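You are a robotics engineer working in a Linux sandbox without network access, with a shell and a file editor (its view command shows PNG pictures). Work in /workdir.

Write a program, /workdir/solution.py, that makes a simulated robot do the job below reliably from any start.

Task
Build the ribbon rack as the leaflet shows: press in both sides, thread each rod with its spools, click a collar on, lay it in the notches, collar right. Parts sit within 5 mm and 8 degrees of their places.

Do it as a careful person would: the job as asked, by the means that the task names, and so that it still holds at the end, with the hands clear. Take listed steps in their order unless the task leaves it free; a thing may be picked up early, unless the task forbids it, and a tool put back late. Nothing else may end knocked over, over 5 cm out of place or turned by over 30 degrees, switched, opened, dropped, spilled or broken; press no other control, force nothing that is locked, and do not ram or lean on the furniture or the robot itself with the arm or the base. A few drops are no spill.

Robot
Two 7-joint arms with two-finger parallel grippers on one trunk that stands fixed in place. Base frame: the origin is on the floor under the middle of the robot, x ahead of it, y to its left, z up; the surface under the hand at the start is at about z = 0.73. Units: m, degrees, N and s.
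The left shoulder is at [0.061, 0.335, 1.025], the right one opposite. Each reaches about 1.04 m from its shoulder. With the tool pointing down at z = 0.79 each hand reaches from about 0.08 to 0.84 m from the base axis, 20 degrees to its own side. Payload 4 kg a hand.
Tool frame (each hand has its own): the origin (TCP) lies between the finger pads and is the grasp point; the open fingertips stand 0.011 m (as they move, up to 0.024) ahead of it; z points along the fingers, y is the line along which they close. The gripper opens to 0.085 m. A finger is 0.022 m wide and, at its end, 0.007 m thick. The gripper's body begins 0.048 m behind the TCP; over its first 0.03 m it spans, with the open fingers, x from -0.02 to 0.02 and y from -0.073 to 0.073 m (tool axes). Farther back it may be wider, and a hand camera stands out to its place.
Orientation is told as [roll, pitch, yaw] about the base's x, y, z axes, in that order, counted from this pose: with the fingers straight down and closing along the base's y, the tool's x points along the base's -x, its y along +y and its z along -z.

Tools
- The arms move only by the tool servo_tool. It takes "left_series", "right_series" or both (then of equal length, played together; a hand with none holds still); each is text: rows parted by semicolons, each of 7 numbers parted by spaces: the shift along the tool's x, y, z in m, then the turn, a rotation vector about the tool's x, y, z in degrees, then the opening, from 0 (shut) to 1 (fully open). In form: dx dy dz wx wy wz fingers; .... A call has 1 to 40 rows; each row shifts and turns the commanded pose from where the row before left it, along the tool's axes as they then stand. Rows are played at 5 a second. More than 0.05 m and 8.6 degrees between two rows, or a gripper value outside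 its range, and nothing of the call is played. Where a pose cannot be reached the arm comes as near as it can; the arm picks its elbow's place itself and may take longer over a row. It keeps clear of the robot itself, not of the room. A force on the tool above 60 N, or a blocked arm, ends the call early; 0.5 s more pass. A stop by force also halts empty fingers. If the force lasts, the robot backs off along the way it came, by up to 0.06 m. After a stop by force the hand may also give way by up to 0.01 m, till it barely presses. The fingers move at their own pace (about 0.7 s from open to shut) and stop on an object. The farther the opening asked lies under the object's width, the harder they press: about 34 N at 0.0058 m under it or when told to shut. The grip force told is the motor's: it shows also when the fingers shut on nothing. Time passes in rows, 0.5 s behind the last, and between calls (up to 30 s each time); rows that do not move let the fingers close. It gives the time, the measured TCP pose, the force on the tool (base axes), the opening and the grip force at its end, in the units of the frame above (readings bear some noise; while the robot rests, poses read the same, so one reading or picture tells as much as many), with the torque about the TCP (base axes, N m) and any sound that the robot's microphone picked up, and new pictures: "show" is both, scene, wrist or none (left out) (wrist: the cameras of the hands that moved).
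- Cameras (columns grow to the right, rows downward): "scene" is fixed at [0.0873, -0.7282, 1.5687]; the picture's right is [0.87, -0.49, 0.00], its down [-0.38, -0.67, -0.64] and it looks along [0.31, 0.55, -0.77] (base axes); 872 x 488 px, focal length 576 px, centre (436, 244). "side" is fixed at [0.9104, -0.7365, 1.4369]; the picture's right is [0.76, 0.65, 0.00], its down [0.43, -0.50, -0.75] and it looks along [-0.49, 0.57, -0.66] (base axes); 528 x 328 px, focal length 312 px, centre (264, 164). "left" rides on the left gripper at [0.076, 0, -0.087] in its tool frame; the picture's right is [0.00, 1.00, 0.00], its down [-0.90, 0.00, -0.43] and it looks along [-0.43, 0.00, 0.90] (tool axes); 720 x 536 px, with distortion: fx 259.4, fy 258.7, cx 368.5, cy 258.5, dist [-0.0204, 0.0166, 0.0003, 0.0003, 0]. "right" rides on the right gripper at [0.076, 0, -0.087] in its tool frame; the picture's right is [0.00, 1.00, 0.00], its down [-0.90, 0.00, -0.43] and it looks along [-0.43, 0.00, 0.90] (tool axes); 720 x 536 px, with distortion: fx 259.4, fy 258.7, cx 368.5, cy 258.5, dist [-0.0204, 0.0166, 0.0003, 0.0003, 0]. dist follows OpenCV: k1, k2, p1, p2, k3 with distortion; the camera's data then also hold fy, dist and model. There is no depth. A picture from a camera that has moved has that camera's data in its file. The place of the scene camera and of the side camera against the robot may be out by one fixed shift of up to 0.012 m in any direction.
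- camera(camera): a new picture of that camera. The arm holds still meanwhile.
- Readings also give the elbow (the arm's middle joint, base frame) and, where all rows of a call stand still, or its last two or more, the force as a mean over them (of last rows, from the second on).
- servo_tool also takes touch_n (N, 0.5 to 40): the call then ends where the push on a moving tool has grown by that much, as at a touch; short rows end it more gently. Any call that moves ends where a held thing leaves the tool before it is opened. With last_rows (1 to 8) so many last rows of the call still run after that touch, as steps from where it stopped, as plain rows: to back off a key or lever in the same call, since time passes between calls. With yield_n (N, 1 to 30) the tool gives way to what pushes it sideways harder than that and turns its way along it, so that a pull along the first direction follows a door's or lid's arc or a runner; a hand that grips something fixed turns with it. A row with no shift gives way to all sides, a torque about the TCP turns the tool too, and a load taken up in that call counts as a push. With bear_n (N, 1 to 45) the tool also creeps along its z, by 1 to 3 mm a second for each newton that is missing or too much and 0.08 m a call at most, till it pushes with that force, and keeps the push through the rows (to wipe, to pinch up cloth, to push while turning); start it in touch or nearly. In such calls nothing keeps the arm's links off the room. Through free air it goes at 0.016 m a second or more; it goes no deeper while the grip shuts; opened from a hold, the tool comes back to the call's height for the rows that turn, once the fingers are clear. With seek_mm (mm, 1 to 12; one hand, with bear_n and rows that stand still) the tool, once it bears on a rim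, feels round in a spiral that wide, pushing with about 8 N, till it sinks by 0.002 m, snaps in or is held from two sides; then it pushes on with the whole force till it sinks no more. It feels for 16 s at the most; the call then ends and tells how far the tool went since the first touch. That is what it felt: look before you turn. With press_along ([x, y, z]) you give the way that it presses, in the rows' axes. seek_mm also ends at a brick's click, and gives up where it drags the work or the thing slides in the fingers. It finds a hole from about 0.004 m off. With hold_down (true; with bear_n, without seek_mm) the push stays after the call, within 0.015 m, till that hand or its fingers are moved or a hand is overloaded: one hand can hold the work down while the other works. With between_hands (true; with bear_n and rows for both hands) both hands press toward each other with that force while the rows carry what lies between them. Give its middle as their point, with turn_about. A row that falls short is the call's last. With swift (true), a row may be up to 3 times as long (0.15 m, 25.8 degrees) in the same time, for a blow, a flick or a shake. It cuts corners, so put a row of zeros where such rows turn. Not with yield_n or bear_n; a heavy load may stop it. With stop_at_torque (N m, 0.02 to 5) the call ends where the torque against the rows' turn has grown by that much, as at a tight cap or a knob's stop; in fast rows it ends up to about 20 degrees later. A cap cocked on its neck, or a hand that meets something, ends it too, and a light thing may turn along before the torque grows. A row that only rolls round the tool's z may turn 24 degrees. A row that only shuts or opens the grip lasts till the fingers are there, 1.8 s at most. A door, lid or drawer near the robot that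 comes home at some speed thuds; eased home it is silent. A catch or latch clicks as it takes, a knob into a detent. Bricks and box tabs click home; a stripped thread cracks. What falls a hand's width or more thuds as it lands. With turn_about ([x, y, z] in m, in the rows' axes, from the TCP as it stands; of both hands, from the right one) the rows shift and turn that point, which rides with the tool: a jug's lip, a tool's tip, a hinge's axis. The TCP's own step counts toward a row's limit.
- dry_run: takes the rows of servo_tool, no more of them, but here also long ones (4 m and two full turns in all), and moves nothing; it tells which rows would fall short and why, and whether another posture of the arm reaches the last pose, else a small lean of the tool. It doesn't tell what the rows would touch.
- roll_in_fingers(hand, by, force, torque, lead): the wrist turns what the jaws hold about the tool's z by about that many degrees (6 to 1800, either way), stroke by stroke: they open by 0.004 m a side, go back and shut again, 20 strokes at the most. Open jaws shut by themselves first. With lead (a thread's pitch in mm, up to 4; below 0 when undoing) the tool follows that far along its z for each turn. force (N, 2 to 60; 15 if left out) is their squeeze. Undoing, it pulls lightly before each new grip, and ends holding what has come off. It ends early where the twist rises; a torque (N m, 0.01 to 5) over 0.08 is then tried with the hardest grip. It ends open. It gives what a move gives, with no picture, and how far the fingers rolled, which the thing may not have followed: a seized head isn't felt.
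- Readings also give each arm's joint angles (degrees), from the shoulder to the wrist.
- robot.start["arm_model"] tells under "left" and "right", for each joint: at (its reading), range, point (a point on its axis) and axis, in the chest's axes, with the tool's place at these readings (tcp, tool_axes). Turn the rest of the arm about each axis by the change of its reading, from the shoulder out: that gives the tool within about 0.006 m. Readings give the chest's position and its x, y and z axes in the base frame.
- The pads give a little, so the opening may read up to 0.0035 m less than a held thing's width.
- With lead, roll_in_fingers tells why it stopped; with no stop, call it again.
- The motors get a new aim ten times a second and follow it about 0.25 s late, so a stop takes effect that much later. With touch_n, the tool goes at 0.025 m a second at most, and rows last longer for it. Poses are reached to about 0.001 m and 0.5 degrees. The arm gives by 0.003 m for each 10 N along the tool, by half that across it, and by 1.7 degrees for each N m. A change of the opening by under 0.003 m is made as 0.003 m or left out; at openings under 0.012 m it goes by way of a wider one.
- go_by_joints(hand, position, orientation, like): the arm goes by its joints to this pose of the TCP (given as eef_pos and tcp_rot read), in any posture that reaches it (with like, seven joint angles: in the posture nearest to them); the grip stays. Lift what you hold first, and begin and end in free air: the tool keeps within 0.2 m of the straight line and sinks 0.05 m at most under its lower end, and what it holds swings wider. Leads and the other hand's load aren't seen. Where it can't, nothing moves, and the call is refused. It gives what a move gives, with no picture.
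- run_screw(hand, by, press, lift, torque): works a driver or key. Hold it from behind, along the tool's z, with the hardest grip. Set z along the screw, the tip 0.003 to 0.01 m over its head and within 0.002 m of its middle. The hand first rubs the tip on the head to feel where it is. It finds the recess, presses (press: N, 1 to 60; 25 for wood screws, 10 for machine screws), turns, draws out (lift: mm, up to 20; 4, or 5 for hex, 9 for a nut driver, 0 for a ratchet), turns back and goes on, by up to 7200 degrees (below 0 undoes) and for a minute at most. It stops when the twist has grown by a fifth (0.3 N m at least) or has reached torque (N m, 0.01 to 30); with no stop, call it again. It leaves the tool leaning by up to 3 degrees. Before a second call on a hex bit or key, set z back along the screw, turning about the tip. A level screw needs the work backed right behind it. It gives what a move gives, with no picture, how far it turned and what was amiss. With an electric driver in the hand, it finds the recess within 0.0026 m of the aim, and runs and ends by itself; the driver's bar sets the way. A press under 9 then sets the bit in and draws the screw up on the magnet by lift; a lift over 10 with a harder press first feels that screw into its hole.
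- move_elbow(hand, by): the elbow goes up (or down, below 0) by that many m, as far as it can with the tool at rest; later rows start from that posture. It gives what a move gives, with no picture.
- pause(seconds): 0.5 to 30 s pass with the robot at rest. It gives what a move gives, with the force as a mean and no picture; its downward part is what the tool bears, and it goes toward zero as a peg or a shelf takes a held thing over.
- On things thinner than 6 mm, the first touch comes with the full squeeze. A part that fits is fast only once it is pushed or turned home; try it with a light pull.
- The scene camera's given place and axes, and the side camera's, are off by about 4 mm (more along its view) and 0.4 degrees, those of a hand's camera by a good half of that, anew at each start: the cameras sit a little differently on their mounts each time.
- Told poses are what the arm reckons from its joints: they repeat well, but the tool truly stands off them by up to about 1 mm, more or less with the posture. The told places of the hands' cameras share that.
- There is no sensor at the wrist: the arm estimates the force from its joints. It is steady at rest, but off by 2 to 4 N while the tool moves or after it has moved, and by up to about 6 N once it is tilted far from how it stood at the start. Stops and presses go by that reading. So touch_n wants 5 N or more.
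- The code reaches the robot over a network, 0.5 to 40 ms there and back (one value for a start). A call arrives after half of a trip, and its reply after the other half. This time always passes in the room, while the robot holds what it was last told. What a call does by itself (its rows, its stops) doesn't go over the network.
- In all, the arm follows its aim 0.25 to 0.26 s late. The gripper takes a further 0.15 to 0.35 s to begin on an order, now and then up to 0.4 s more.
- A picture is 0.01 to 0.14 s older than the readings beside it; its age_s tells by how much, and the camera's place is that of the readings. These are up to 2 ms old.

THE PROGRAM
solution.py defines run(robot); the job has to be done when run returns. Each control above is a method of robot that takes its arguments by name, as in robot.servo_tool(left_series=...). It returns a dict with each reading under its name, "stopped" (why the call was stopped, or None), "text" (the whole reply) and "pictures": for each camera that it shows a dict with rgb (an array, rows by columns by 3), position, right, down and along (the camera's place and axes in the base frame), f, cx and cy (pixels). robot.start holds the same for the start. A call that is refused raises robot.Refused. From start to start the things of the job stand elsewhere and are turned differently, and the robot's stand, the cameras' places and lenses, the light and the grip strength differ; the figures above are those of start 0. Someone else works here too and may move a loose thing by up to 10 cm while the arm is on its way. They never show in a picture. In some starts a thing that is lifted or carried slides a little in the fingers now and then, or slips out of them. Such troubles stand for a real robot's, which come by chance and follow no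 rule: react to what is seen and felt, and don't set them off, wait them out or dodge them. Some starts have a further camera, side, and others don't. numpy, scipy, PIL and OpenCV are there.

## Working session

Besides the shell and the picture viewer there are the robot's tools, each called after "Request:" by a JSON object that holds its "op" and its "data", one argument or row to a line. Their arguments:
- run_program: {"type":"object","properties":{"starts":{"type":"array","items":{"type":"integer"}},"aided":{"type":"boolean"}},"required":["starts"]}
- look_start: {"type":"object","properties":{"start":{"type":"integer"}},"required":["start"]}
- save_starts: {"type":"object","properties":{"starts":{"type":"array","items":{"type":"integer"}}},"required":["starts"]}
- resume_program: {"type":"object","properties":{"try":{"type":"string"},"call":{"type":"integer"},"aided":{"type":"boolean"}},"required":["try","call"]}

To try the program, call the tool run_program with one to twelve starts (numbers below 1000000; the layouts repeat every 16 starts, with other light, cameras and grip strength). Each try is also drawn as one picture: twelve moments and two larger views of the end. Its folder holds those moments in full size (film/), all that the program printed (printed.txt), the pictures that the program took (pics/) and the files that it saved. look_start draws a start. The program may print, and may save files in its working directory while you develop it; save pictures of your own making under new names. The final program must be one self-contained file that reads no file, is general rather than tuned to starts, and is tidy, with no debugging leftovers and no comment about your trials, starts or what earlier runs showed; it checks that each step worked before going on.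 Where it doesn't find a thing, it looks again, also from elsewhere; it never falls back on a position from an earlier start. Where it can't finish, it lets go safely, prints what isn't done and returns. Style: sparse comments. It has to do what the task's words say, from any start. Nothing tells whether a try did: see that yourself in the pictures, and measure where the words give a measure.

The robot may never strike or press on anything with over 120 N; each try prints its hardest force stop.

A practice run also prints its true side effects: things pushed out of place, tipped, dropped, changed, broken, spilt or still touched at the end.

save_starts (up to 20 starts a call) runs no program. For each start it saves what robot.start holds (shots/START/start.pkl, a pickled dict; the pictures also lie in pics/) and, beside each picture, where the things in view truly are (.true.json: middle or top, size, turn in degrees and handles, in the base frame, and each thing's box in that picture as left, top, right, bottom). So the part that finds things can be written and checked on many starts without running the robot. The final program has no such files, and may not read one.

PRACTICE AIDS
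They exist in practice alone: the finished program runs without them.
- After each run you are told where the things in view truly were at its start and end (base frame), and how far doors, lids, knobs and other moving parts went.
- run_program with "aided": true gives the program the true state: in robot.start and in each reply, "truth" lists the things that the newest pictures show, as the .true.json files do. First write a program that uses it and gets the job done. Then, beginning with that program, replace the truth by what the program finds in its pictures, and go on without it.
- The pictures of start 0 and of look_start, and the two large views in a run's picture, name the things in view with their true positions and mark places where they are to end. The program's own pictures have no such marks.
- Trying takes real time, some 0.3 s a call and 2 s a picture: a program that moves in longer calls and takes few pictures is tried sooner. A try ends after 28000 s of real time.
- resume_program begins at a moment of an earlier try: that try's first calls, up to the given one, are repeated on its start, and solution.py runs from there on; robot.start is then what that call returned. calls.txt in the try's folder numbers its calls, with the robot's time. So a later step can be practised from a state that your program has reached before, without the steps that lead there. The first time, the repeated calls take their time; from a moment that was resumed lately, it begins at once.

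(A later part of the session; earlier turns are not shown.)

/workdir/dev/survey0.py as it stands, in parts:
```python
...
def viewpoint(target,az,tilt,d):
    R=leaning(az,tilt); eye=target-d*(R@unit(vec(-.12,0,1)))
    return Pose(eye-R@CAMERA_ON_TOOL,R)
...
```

View /workdir/v/m.png

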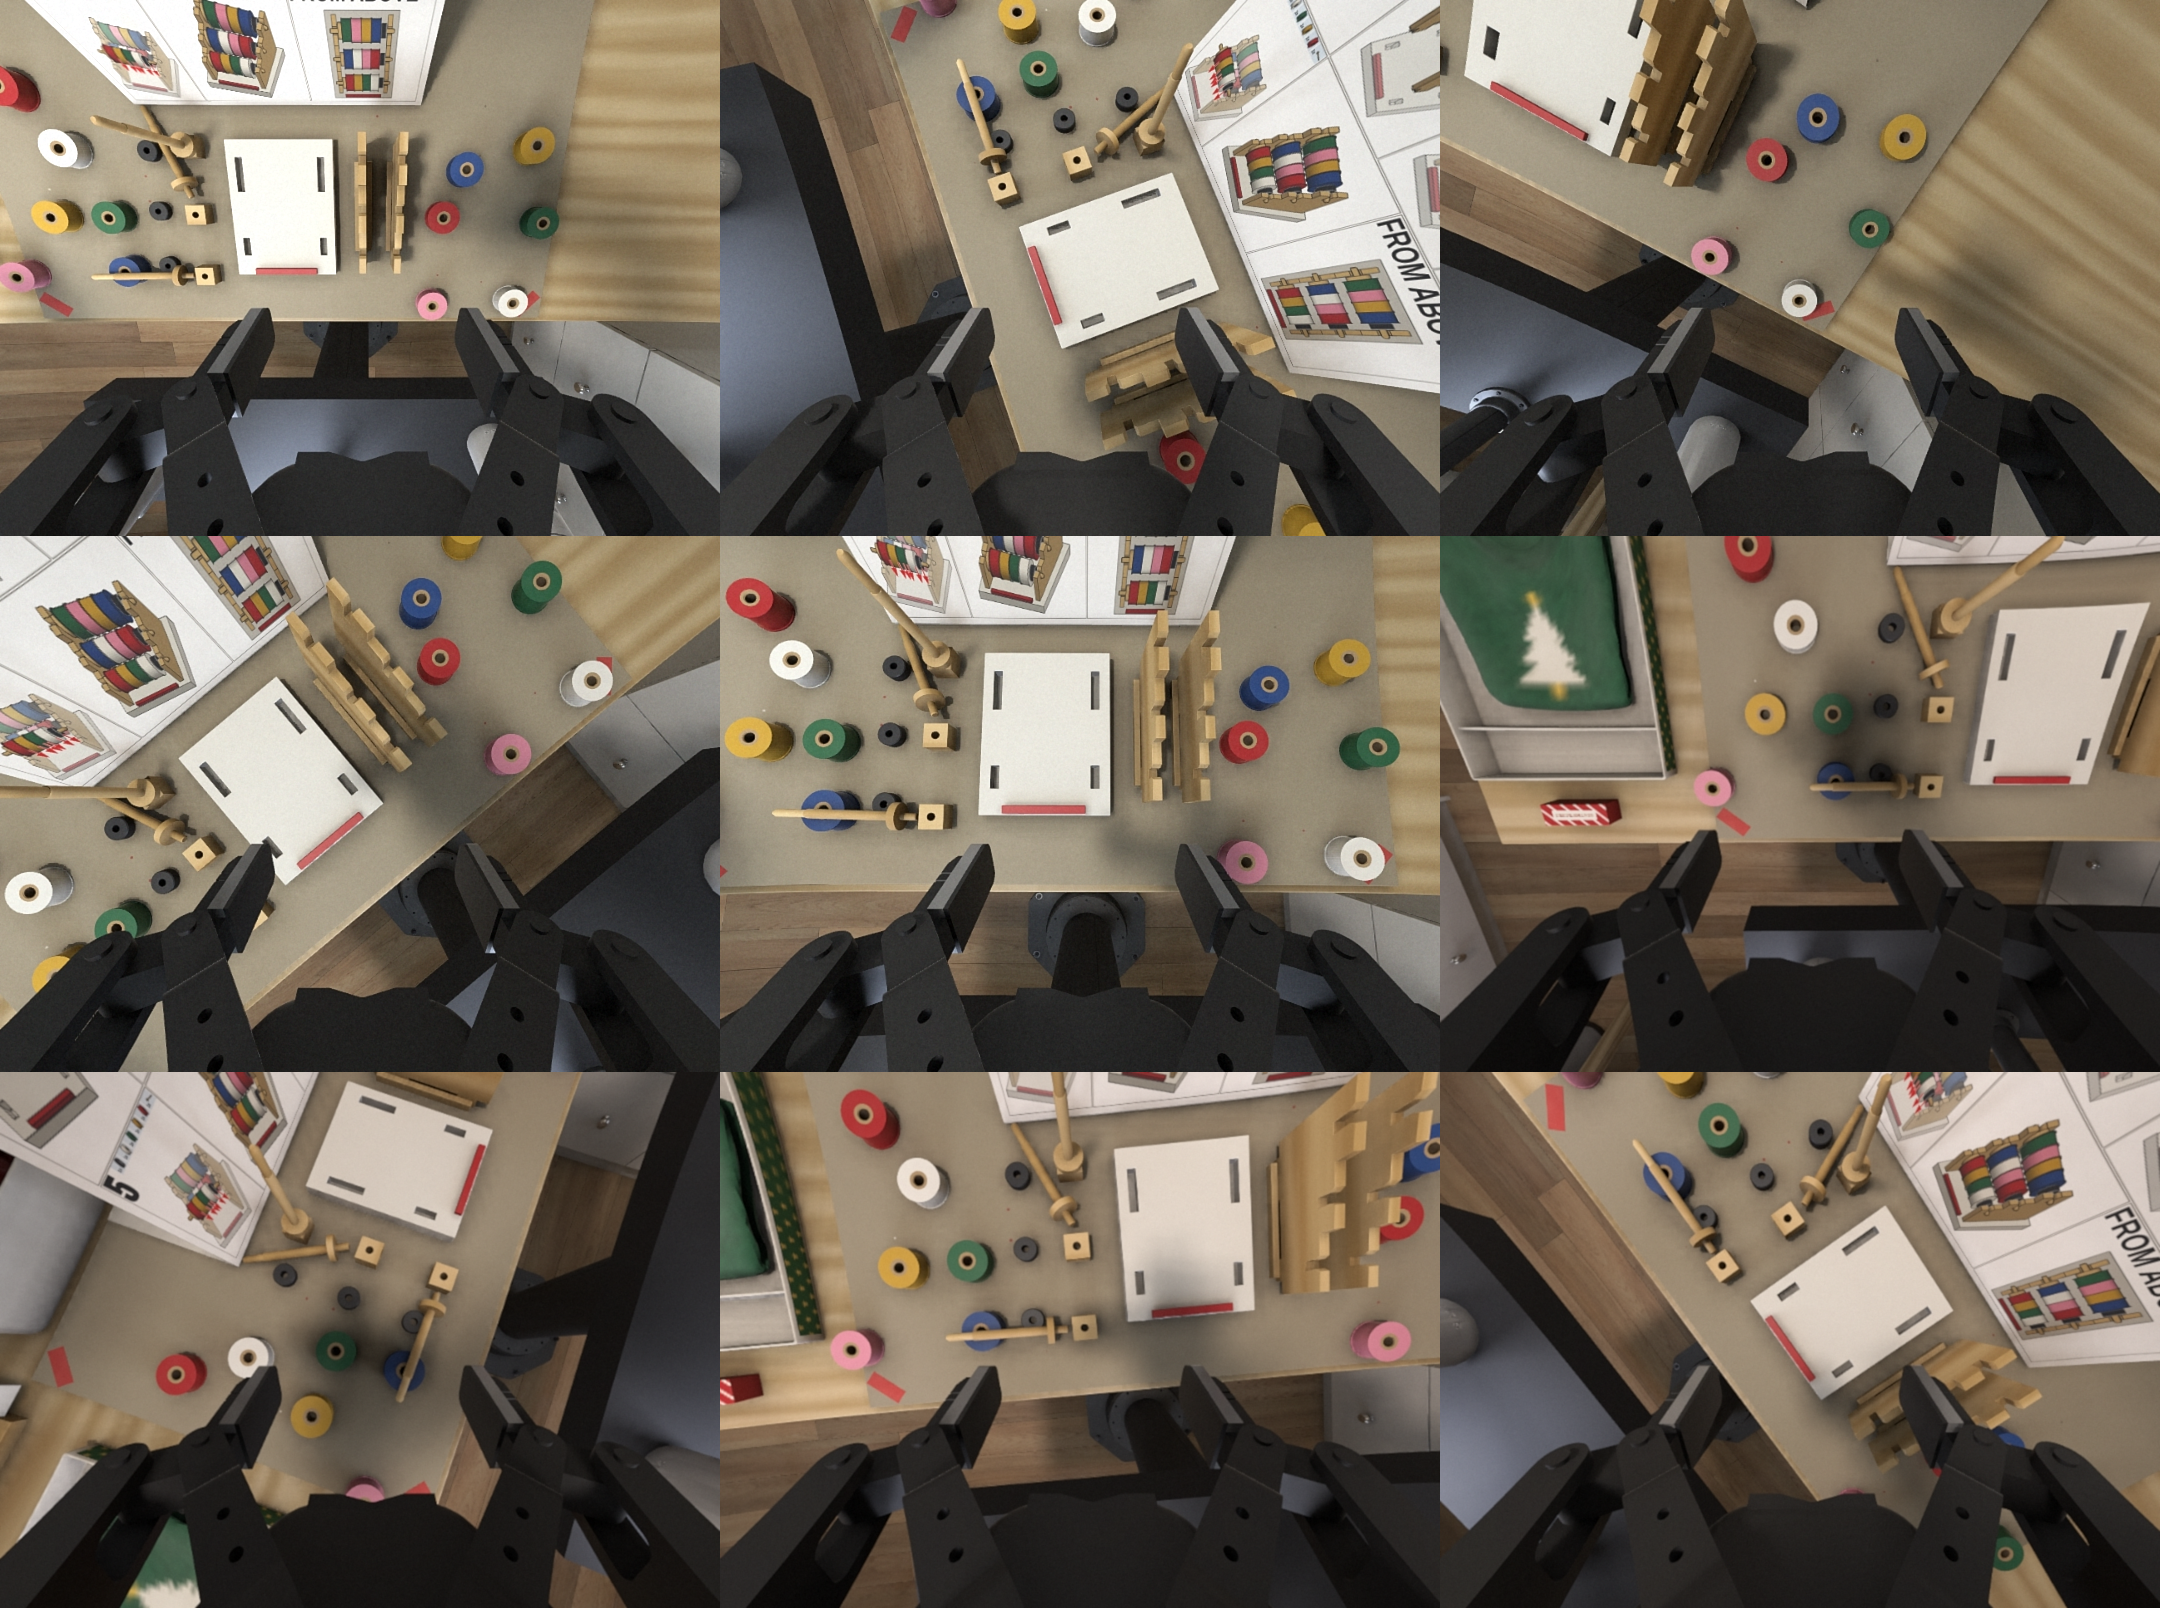

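```bash
cd /workdir && sed -i 's/unit(vec(-.12,0,1))/unit(vec(-.18,0,1))/' dev/survey0.py; cat src/00_head.py src/10_arm.py dev/survey0.py > solution.py
```

```text
(no output)
```

Request:
{"op": "run_program", "data": {
  "starts": [20,9,10,27,12,29,14,15],
  "aided": true
}}

```text
start 20: the program ran to its end; ended at 35 s after 31 calls; force stops 0; side effects: none; picture: runs/009_start20/film.png
truly, at the start (base frame, m): spool rod middle [0.469, 0.085, 0.815], turned -90.0 degrees; red ribbon spool middle [0.543, -0.385, 0.75], turned 146.0 degrees; gold ribbon spool middle [0.564, 0.305, 0.75], turned -90.0 degrees; green ribbon spool middle [0.617, -0.46, 0.75], turned 85.0 degrees; white ribbon spool middle [0.687, 0.225, 0.75], turned 83.0 degrees; spool rod middle [0.569, 0.085, 0.815], turned -90.0 degrees; blue ribbon spool middle [0.469, 0.22, 0.75], turned -90.0 degrees; white ribbon spool middle [0.454, -0.467, 0.75], turned 38.0 degrees; pink ribbon spool middle [0.481, 0.371, 0.75], turned 67.0 degrees; red ribbon spool middle [0.695, 0.388, 0.75], turned -35.0 degrees; spool rod middle [0.669, 0.085, 0.815], turned -90.0 degrees; green ribbon spool middle [0.564, 0.22, 0.75], turned -90.0 degrees; pink ribbon spool middle [0.434, -0.313, 0.75], turned 121.0 degrees; gold ribbon spool middle [0.716, -0.416, 0.75], turned 141.0 degrees; blue ribbon spool middle [0.659, -0.3, 0.75], turned -90.0 degrees; stepped rack side middle [0.579, -0.175, 0.787], turned -90.0 degrees
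truly, at the end (base frame, m): spool rod middle [0.469, 0.085, 0.815], turned -90.0 degrees; red ribbon spool middle [0.543, -0.385, 0.75], turned 146.0 degrees; gold ribbon spool middle [0.564, 0.305, 0.75], turned -90.0 degrees; green ribbon spool middle [0.617, -0.46, 0.75], turned 85.0 degrees; white ribbon spool middle [0.687, 0.225, 0.75], turned 83.0 degrees; spool rod middle [0.569, 0.085, 0.815], turned -90.0 degrees; blue ribbon spool middle [0.469, 0.22, 0.75], turned -90.0 degrees; white ribbon spool middle [0.454, -0.467, 0.75], turned 38.0 degrees; pink ribbon spool middle [0.481, 0.371, 0.75], turned 67.0 degrees; red ribbon spool middle [0.695, 0.388, 0.75], turned -35.0 degrees; spool rod middle [0.669, 0.085, 0.815], turned -90.0 degrees; green ribbon spool middle [0.564, 0.22, 0.75], turned -90.0 degrees; pink ribbon spool middle [0.434, -0.313, 0.75], turned 121.0 degrees; gold ribbon spool middle [0.716, -0.416, 0.75], turned 141.0 degrees; blue ribbon spool middle [0.659, -0.3, 0.75], turned -90.0 degrees; stepped rack side middle [0.579, -0.175, 0.787], turned -90.0 degrees

start 9: the program ran to its end; ended at 37 s after 31 calls; force stops 0; side effects: none; picture: runs/009_start9/film.png
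truly, at the start (base frame, m): spool rod middle [0.512, 0.288, 0.751], turned 156.0 degrees; red ribbon spool middle [0.617, -0.216, 0.75], turned -160.0 degrees; gold ribbon spool middle [0.614, 0.405, 0.75], turned -90.0 degrees; green ribbon spool middle [0.645, -0.358, 0.75], turned 129.0 degrees; white ribbon spool middle [0.727, 0.356, 0.75], turned 101.0 degrees; spool rod middle [0.619, 0.185, 0.815], turned -89.0 degrees; blue ribbon spool middle [0.491, 0.327, 0.75], turned 11.0 degrees; white ribbon spool middle [0.555, -0.383, 0.75], turned 32.0 degrees; pink ribbon spool middle [0.519, 0.405, 0.75], turned -90.0 degrees; red ribbon spool middle [0.708, 0.444, 0.75], turned 55.0 degrees; spool rod middle [0.634, 0.229, 0.751], turned 76.0 degrees; green ribbon spool middle [0.614, 0.32, 0.75], turned -90.0 degrees; pink ribbon spool middle [0.519, -0.2, 0.75], turned -90.0 degrees; gold ribbon spool middle [0.768, -0.344, 0.75], turned -50.0 degrees; blue ribbon spool middle [0.799, -0.209, 0.75], turned 46.0 degrees; stepped rack side middle [0.629, -0.075, 0.787], turned -90.0 degrees
truly, at the end (base frame, m): spool rod middle [0.512, 0.288, 0.751], turned 156.0 degrees; red ribbon spool middle [0.617, -0.216, 0.75], turned -160.0 degrees; gold ribbon spool middle [0.614, 0.405, 0.75], turned -90.0 degrees; green ribbon spool middle [0.645, -0.358, 0.75], turned 129.0 degrees; white ribbon spool middle [0.727, 0.356, 0.75], turned 101.0 degrees; spool rod middle [0.619, 0.185, 0.815], turned -89.0 degrees; blue ribbon spool middle [0.491, 0.327, 0.75], turned 11.0 degrees; white ribbon spool middle [0.555, -0.383, 0.75], turned 32.0 degrees; pink ribbon spool middle [0.519, 0.405, 0.75], turned -90.0 degrees; red ribbon spool middle [0.708, 0.444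, 0.75], turned 55.0 degrees; spool rod middle [0.634, 0.229, 0.751], turned 76.0 degrees; green ribbon spool middle [0.614, 0.32, 0.75], turned -90.0 degrees; pink ribbon spool middle [0.519, -0.2, 0.75], turned -90.0 degrees; gold ribbon spool middle [0.768, -0.344, 0.75], turned -50.0 degrees; blue ribbon spool middle [0.799, -0.209, 0.75], turned 46.0 degrees; stepped rack side middle [0.629, -0.075, 0.787], turned -90.0 degrees

start 10: the program ran to its end; ended at 36 s after 31 calls; force stops 0; side effects: none; picture: runs/009_start10/film.png
truly, at the start (base frame, m): spool rod middle [0.419, -0.015, 0.815], turned -90.0 degrees; red ribbon spool middle [0.491, -0.385, 0.75], turned 152.0 degrees; gold ribbon spool middle [0.514, 0.205, 0.75], turned -90.0 degrees; green ribbon spool middle [0.562, -0.568, 0.75], turned 75.0 degrees; white ribbon spool middle [0.663, 0.129, 0.75], turned 143.0 degrees; spool rod middle [0.519, -0.014, 0.815], turned -94.0 degrees; blue ribbon spool middle [0.431, 0.109, 0.75], turned -179.0 degrees; white ribbon spool middle [0.459, -0.507, 0.75], turned -78.0 degrees; pink ribbon spool middle [0.409, 0.276, 0.75], turned 160.0 degrees; red ribbon spool middle [0.625, 0.287, 0.75], turned -81.0 degrees; spool rod middle [0.513, -0.041, 0.751], turned 70.0 degrees; green ribbon spool middle [0.514, 0.12, 0.75], turned -90.0 degrees; pink ribbon spool middle [0.419, -0.4, 0.75], turned -90.0 degrees; gold ribbon spool middle [0.704, -0.427, 0.75], turned 86.0 degrees; blue ribbon spool middle [0.577, -0.396, 0.75], turned 145.0 degrees; stepped rack side middle [0.529, -0.275, 0.787], turned -90.0 degrees
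truly, at the end (base frame, m): spool rod middle [0.419, -0.015, 0.815], turned -90.0 degrees; red ribbon spool middle [0.491, -0.385, 0.75], turned 152.0 degrees; gold ribbon spool middle [0.514, 0.205, 0.75], turned -90.0 degrees; green ribbon spool middle [0.562, -0.568, 0.75], turned 75.0 degrees; white ribbon spool middle [0.663, 0.129, 0.75], turned 143.0 degrees; spool rod middle [0.519, -0.014, 0.815], turned -94.0 degrees; blue ribbon spool middle [0.431, 0.109, 0.75], turned -179.0 degrees; white ribbon spool middle [0.459, -0.507, 0.75], turned -78.0 degrees; pink ribbon spool middle [0.409, 0.276, 0.75], turned 160.0 degrees; red ribbon spool middle [0.625, 0.287, 0.75], turned -81.0 degrees; spool rod middle [0.513, -0.041, 0.751], turned 70.0 degrees; green ribbon spool middle [0.514, 0.12, 0.75], turned -90.0 degrees; pink ribbon spool middle [0.419, -0.4, 0.75], turned -90.0 degrees; gold ribbon spool middle [0.704, -0.427, 0.75], turned 86.0 degrees; blue ribbon spool middle [0.577, -0.396, 0.75], turned 145.0 degrees; stepped rack side middle [0.529, -0.275, 0.787], turned -90.0 degrees

start 27: the program ran to its end; ended at 37 s after 31 calls; force stops 0; side effects: none; picture: runs/009_start27/film.png
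truly, at the start (base frame, m): spool rod middle [0.469, 0.035, 0.815], turned -90.0 degrees; red ribbon spool middle [0.541, -0.338, 0.75], turned 157.0 degrees; gold ribbon spool middle [0.564, 0.255, 0.75], turned -90.0 degrees; green ribbon spool middle [0.553, -0.447, 0.75], turned -33.0 degrees; white ribbon spool middle [0.659, 0.17, 0.75], turned -90.0 degrees; spool rod middle [0.569, 0.035, 0.815], turned -90.0 degrees; blue ribbon spool middle [0.489, 0.188, 0.75], turned -99.0 degrees; white ribbon spool middle [0.435, -0.516, 0.75], turned 11.0 degrees; pink ribbon spool middle [0.469, 0.255, 0.75], turned -90.0 degrees; red ribbon spool middle [0.71, 0.344, 0.749], turned -159.0 degrees; spool rod middle [0.636, 0.04, 0.811], turned -93.0 degrees; green ribbon spool middle [0.564, 0.17, 0.75], turned -90.0 degrees; pink ribbon spool middle [0.435, -0.409, 0.75], turned 16.0 degrees; gold ribbon spool middle [0.688, -0.448, 0.75], turned 121.0 degrees; blue ribbon spool middle [0.633, -0.355, 0.75], turned -135.0 degrees; stepped rack side middle [0.579, -0.225, 0.787], turned -90.0 degrees
truly, at the end (base frame, m): spool rod middle [0.469, 0.035, 0.815], turned -90.0 degrees; red ribbon spool middle [0.541, -0.338, 0.75], turned 157.0 degrees; gold ribbon spool middle [0.564, 0.255, 0.75], turned -90.0 degrees; green ribbon spool middle [0.553, -0.447, 0.75], turned -33.0 degrees; white ribbon spool middle [0.659, 0.17, 0.75], turned -90.0 degrees; spool rod middle [0.569, 0.035, 0.815], turned -90.0 degrees; blue ribbon spool middle [0.489, 0.188, 0.75], turned -99.0 degrees; white ribbon spool middle [0.435, -0.516, 0.75], turned 11.0 degrees; pink ribbon spool middle [0.469, 0.255, 0.75], turned -90.0 degrees; red ribbon spool middle [0.71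, 0.344, 0.749], turned -159.0 degrees; spool rod middle [0.636, 0.04, 0.811], turned -93.0 degrees; green ribbon spool middle [0.564, 0.17, 0.75], turned -90.0 degrees; pink ribbon spool middle [0.435, -0.409, 0.75], turned 16.0 degrees; gold ribbon spool middle [0.688, -0.448, 0.75], turned 121.0 degrees; blue ribbon spool middle [0.633, -0.355, 0.75], turned -135.0 degrees; stepped rack side middle [0.579, -0.225, 0.787], turned -90.0 degrees

start 12: the program ran to its end; ended at 36 s after 31 calls; force stops 0; side effects: none; picture: runs/009_start12/film.png
truly, at the start (base frame, m): spool rod middle [0.519, -0.015, 0.815], turned -90.0 degrees; red ribbon spool middle [0.571, -0.406, 0.75], turned -55.0 degrees; gold ribbon spool middle [0.614, 0.205, 0.75], turned -90.0 degrees; green ribbon spool middle [0.596, -0.533, 0.75], turned -47.0 degrees; white ribbon spool middle [0.761, 0.13, 0.75], turned 64.0 degrees; spool rod middle [0.715, -0.044, 0.751], turned -126.0 degrees; blue ribbon spool middle [0.525, 0.166, 0.75], turned 47.0 degrees; white ribbon spool middle [0.51, -0.554, 0.75], turned -178.0 degrees; pink ribbon spool middle [0.499, 0.261, 0.75], turned 59.0 degrees; red ribbon spool middle [0.72, 0.228, 0.75], turned 95.0 degrees; spool rod middle [0.719, -0.015, 0.815], turned -90.0 degrees; green ribbon spool middle [0.614, 0.12, 0.75], turned -90.0 degrees; pink ribbon spool middle [0.452, -0.389, 0.75], turned 92.0 degrees; gold ribbon spool middle [0.712, -0.572, 0.75], turned 5.0 degrees; blue ribbon spool middle [0.709, -0.4, 0.75], turned -90.0 degrees; stepped rack side middle [0.629, -0.275, 0.787], turned -90.0 degrees
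truly, at the end (base frame, m): spool rod middle [0.519, -0.015, 0.815], turned -90.0 degrees; red ribbon spool middle [0.571, -0.406, 0.75], turned -55.0 degrees; gold ribbon spool middle [0.614, 0.205, 0.75], turned -90.0 degrees; green ribbon spool middle [0.596, -0.533, 0.75], turned -47.0 degrees; white ribbon spool middle [0.761, 0.13, 0.75], turned 64.0 degrees; spool rod middle [0.715, -0.044, 0.751], turned -126.0 degrees; blue ribbon spool middle [0.525, 0.166, 0.75], turned 47.0 degrees; white ribbon spool middle [0.51, -0.554, 0.75], turned -178.0 degrees; pink ribbon spool middle [0.499, 0.261, 0.75], turned 59.0 degrees; red ribbon spool middle [0.72, 0.228, 0.75], turned 95.0 degrees; spool rod middle [0.719, -0.015, 0.815], turned -90.0 degrees; green ribbon spool middle [0.614, 0.12, 0.75], turned -90.0 degrees; pink ribbon spool middle [0.452, -0.389, 0.75], turned 92.0 degrees; gold ribbon spool middle [0.712, -0.572, 0.75], turned 5.0 degrees; blue ribbon spool middle [0.709, -0.4, 0.75], turned -90.0 degrees; stepped rack side middle [0.629, -0.275, 0.787], turned -90.0 degrees
left False it found no way there; nothing moved dt 0.0 strain 1.67 [-51.  70.   0.   0.  21. 114. -98.] [-56.  30.  21.  84.   1.  51. -35.] [  40.3 -111.5    9.     3.1   -2.6 1047.8] [ 0.567 -0.133  0.987]

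start 29: the program ran to its end; ended at 36 s after 31 calls; force stops 0; side effects: none; picture: runs/009_start29/film.png
truly, at the start (base frame, m): spool rod middle [0.511, 0.018, 0.811], turned 65.0 degrees; red ribbon spool middle [0.564, -0.35, 0.75], turned -90.0 degrees; gold ribbon spool middle [0.564, 0.255, 0.75], turned -90.0 degrees; green ribbon spool middle [0.541, -0.426, 0.75], turned -124.0 degrees; white ribbon spool middle [0.74, 0.197, 0.75], turned -136.0 degrees; spool rod middle [0.569, 0.035, 0.815], turned -90.0 degrees; blue ribbon spool middle [0.469, 0.17, 0.75], turned -90.0 degrees; white ribbon spool middle [0.419, -0.463, 0.75], turned -19.0 degrees; pink ribbon spool middle [0.466, 0.348, 0.748], turned -174.0 degrees; red ribbon spool middle [0.703, 0.331, 0.75], turned -142.0 degrees; spool rod middle [0.669, 0.035, 0.815], turned -90.0 degrees; green ribbon spool middle [0.564, 0.17, 0.75], turned -90.0 degrees; pink ribbon spool middle [0.438, -0.332, 0.75], turned -157.0 degrees; gold ribbon spool middle [0.64, -0.419, 0.75], turned 15.0 degrees; blue ribbon spool middle [0.659, -0.35, 0.75], turned -90.0 degrees; stepped rack side middle [0.579, -0.225, 0.787], turned -90.0 degrees
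truly, at the end (base frame, m): spool rod middle [0.511, 0.018, 0.811], turned 65.0 degrees; red ribbon spool middle [0.564, -0.35, 0.75], turned -90.0 degrees; gold ribbon spool middle [0.564, 0.255, 0.75], turned -90.0 degrees; green ribbon spool middle [0.541, -0.426, 0.75], turned -124.0 degrees; white ribbon spool middle [0.74, 0.197, 0.75], turned -136.0 degrees; spool rod middle [0.569, 0.035, 0.815], turned -90.0 degrees; blue ribbon spool middle [0.469, 0.17, 0.75], turned -90.0 degrees; white ribbon spool middle [0.419, -0.463, 0.75], turned -19.0 degrees; pink ribbon spool middle [0.466, 0.348, 0.748], turned -174.0 degrees; red ribbon spool middle [0.703, 0.331, 0.75], turned -142.0 degrees; spool rod middle [0.669, 0.035, 0.815], turned -90.0 degrees; green ribbon spool middle [0.564, 0.17, 0.75], turned -90.0 degrees; pink ribbon spool middle [0.438, -0.332, 0.75], turned -157.0 degrees; gold ribbon spool middle [0.64, -0.419, 0.75], turned 15.0 degrees; blue ribbon spool middle [0.659, -0.35, 0.75], turned -90.0 degrees; stepped rack side middle [0.579, -0.225, 0.787], turned -90.0 degrees

start 14: the program ran to its end; ended at 38 s after 31 calls; force stops 0; side effects: none; picture: runs/009_start14/film.png
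truly, at the start (base frame, m): spool rod middle [0.446, -0.081, 0.765], turned -138.0 degrees; red ribbon spool middle [0.464, -0.4, 0.75], turned -90.0 degrees; gold ribbon spool middle [0.461, 0.229, 0.75], turned 10.0 degrees; green ribbon spool middle [0.445, -0.561, 0.75], turned 136.0 degrees; white ribbon spool middle [0.668, 0.126, 0.75], turned -178.0 degrees; spool rod middle [0.469, -0.014, 0.815], turned -91.0 degrees; blue ribbon spool middle [0.369, 0.12, 0.75], turned -90.0 degrees; white ribbon spool middle [0.298, -0.474, 0.75], turned -117.0 degrees; pink ribbon spool middle [0.369, 0.205, 0.75], turned -90.0 degrees; red ribbon spool middle [0.565, 0.28, 0.75], turned -123.0 degrees; spool rod middle [0.475, -0.041, 0.766], turned -40.0 degrees; green ribbon spool middle [0.464, 0.12, 0.75], turned -90.0 degrees; pink ribbon spool middle [0.355, -0.386, 0.75], turned -69.0 degrees; gold ribbon spool middle [0.558, -0.57, 0.75], turned -178.0 degrees; blue ribbon spool middle [0.581, -0.393, 0.75], turned -75.0 degrees; stepped rack side middle [0.479, -0.275, 0.787], turned -90.0 degrees
truly, at the end (base frame, m): spool rod middle [0.446, -0.081, 0.765], turned -138.0 degrees; red ribbon spool middle [0.464, -0.4, 0.75], turned -90.0 degrees; gold ribbon spool middle [0.461, 0.229, 0.75], turned 10.0 degrees; green ribbon spool middle [0.445, -0.561, 0.75], turned 136.0 degrees; white ribbon spool middle [0.668, 0.126, 0.75], turned -178.0 degrees; spool rod middle [0.469, -0.014, 0.815], turned -91.0 degrees; blue ribbon spool middle [0.369, 0.12, 0.75], turned -90.0 degrees; white ribbon spool middle [0.298, -0.474, 0.75], turned -117.0 degrees; pink ribbon spool middle [0.369, 0.205, 0.75], turned -90.0 degrees; red ribbon spool middle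 [0.565, 0.28, 0.75], turned -123.0 degrees; spool rod middle [0.475, -0.041, 0.766], turned -40.0 degrees; green ribbon spool middle [0.464, 0.12, 0.75], turned -90.0 degrees; pink ribbon spool middle [0.355, -0.386, 0.75], turned -69.0 degrees; gold ribbon spool middle [0.558, -0.57, 0.75], turned -178.0 degrees; blue ribbon spool middle [0.581, -0.393, 0.75], turned -75.0 degrees; stepped rack side middle [0.479, -0.275, 0.787], turned -90.0 degrees

start 15: the program ran to its end; ended at 36 s after 31 calls; force stops 0; side effects: none; picture: runs/009_start15/film.png
truly, at the start (base frame, m): spool rod middle [0.562, 0.132, 0.751], turned -84.0 degrees; red ribbon spool middle [0.563, -0.292, 0.75], turned -6.0 degrees; gold ribbon spool middle [0.564, 0.305, 0.75], turned -90.0 degrees; green ribbon spool middle [0.593, -0.467, 0.75], turned 104.0 degrees; white ribbon spool middle [0.736, 0.225, 0.75], turned -89.0 degrees; spool rod middle [0.666, 0.038, 0.759], turned 75.0 degrees; blue ribbon spool middle [0.469, 0.22, 0.75], turned -90.0 degrees; white ribbon spool middle [0.505, -0.458, 0.75], turned 84.0 degrees; pink ribbon spool middle [0.436, 0.293, 0.75], turned 34.0 degrees; red ribbon spool middle [0.707, 0.319, 0.75], turned 1.0 degrees; spool rod middle [0.669, 0.085, 0.815], turned -90.0 degrees; green ribbon spool middle [0.55, 0.231, 0.75], turned 8.0 degrees; pink ribbon spool middle [0.457, -0.356, 0.75], turned -30.0 degrees; gold ribbon spool middle [0.706, -0.464, 0.75], turned 153.0 degrees; blue ribbon spool middle [0.726, -0.314, 0.75], turned 178.0 degrees; stepped rack side middle [0.579, -0.175, 0.787], turned -90.0 degrees
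truly, at the end (base frame, m): spool rod middle [0.562, 0.132, 0.751], turned -84.0 degrees; red ribbon spool middle [0.563, -0.292, 0.75], turned -6.0 degrees; gold ribbon spool middle [0.564, 0.305, 0.75], turned -90.0 degrees; green ribbon spool middle [0.593, -0.467, 0.75], turned 104.0 degrees; white ribbon spool middle [0.736, 0.225, 0.75], turned -89.0 degrees; spool rod middle [0.666, 0.038, 0.759], turned 75.0 degrees; blue ribbon spool middle [0.469, 0.22, 0.75], turned -90.0 degrees; white ribbon spool middle [0.505, -0.458, 0.75], turned 84.0 degrees; pink ribbon spool middle [0.436, 0.293, 0.75], turned 34.0 degrees; red ribbon spool middle [0.707, 0.319, 0.75], turned 1.0 degrees; spool rod middle [0.669, 0.085, 0.815], turned -90.0 degrees; green ribbon spool middle [0.55, 0.231, 0.75], turned 8.0 degrees; pink ribbon spool middle [0.457, -0.356, 0.75], turned -30.0 degrees; gold ribbon spool middle [0.706, -0.464, 0.75], turned 153.0 degrees; blue ribbon spool middle [0.726, -0.314, 0.75], turned 178.0 degrees; stepped rack side middle [0.579, -0.175, 0.787], turned -90.0 degrees
```

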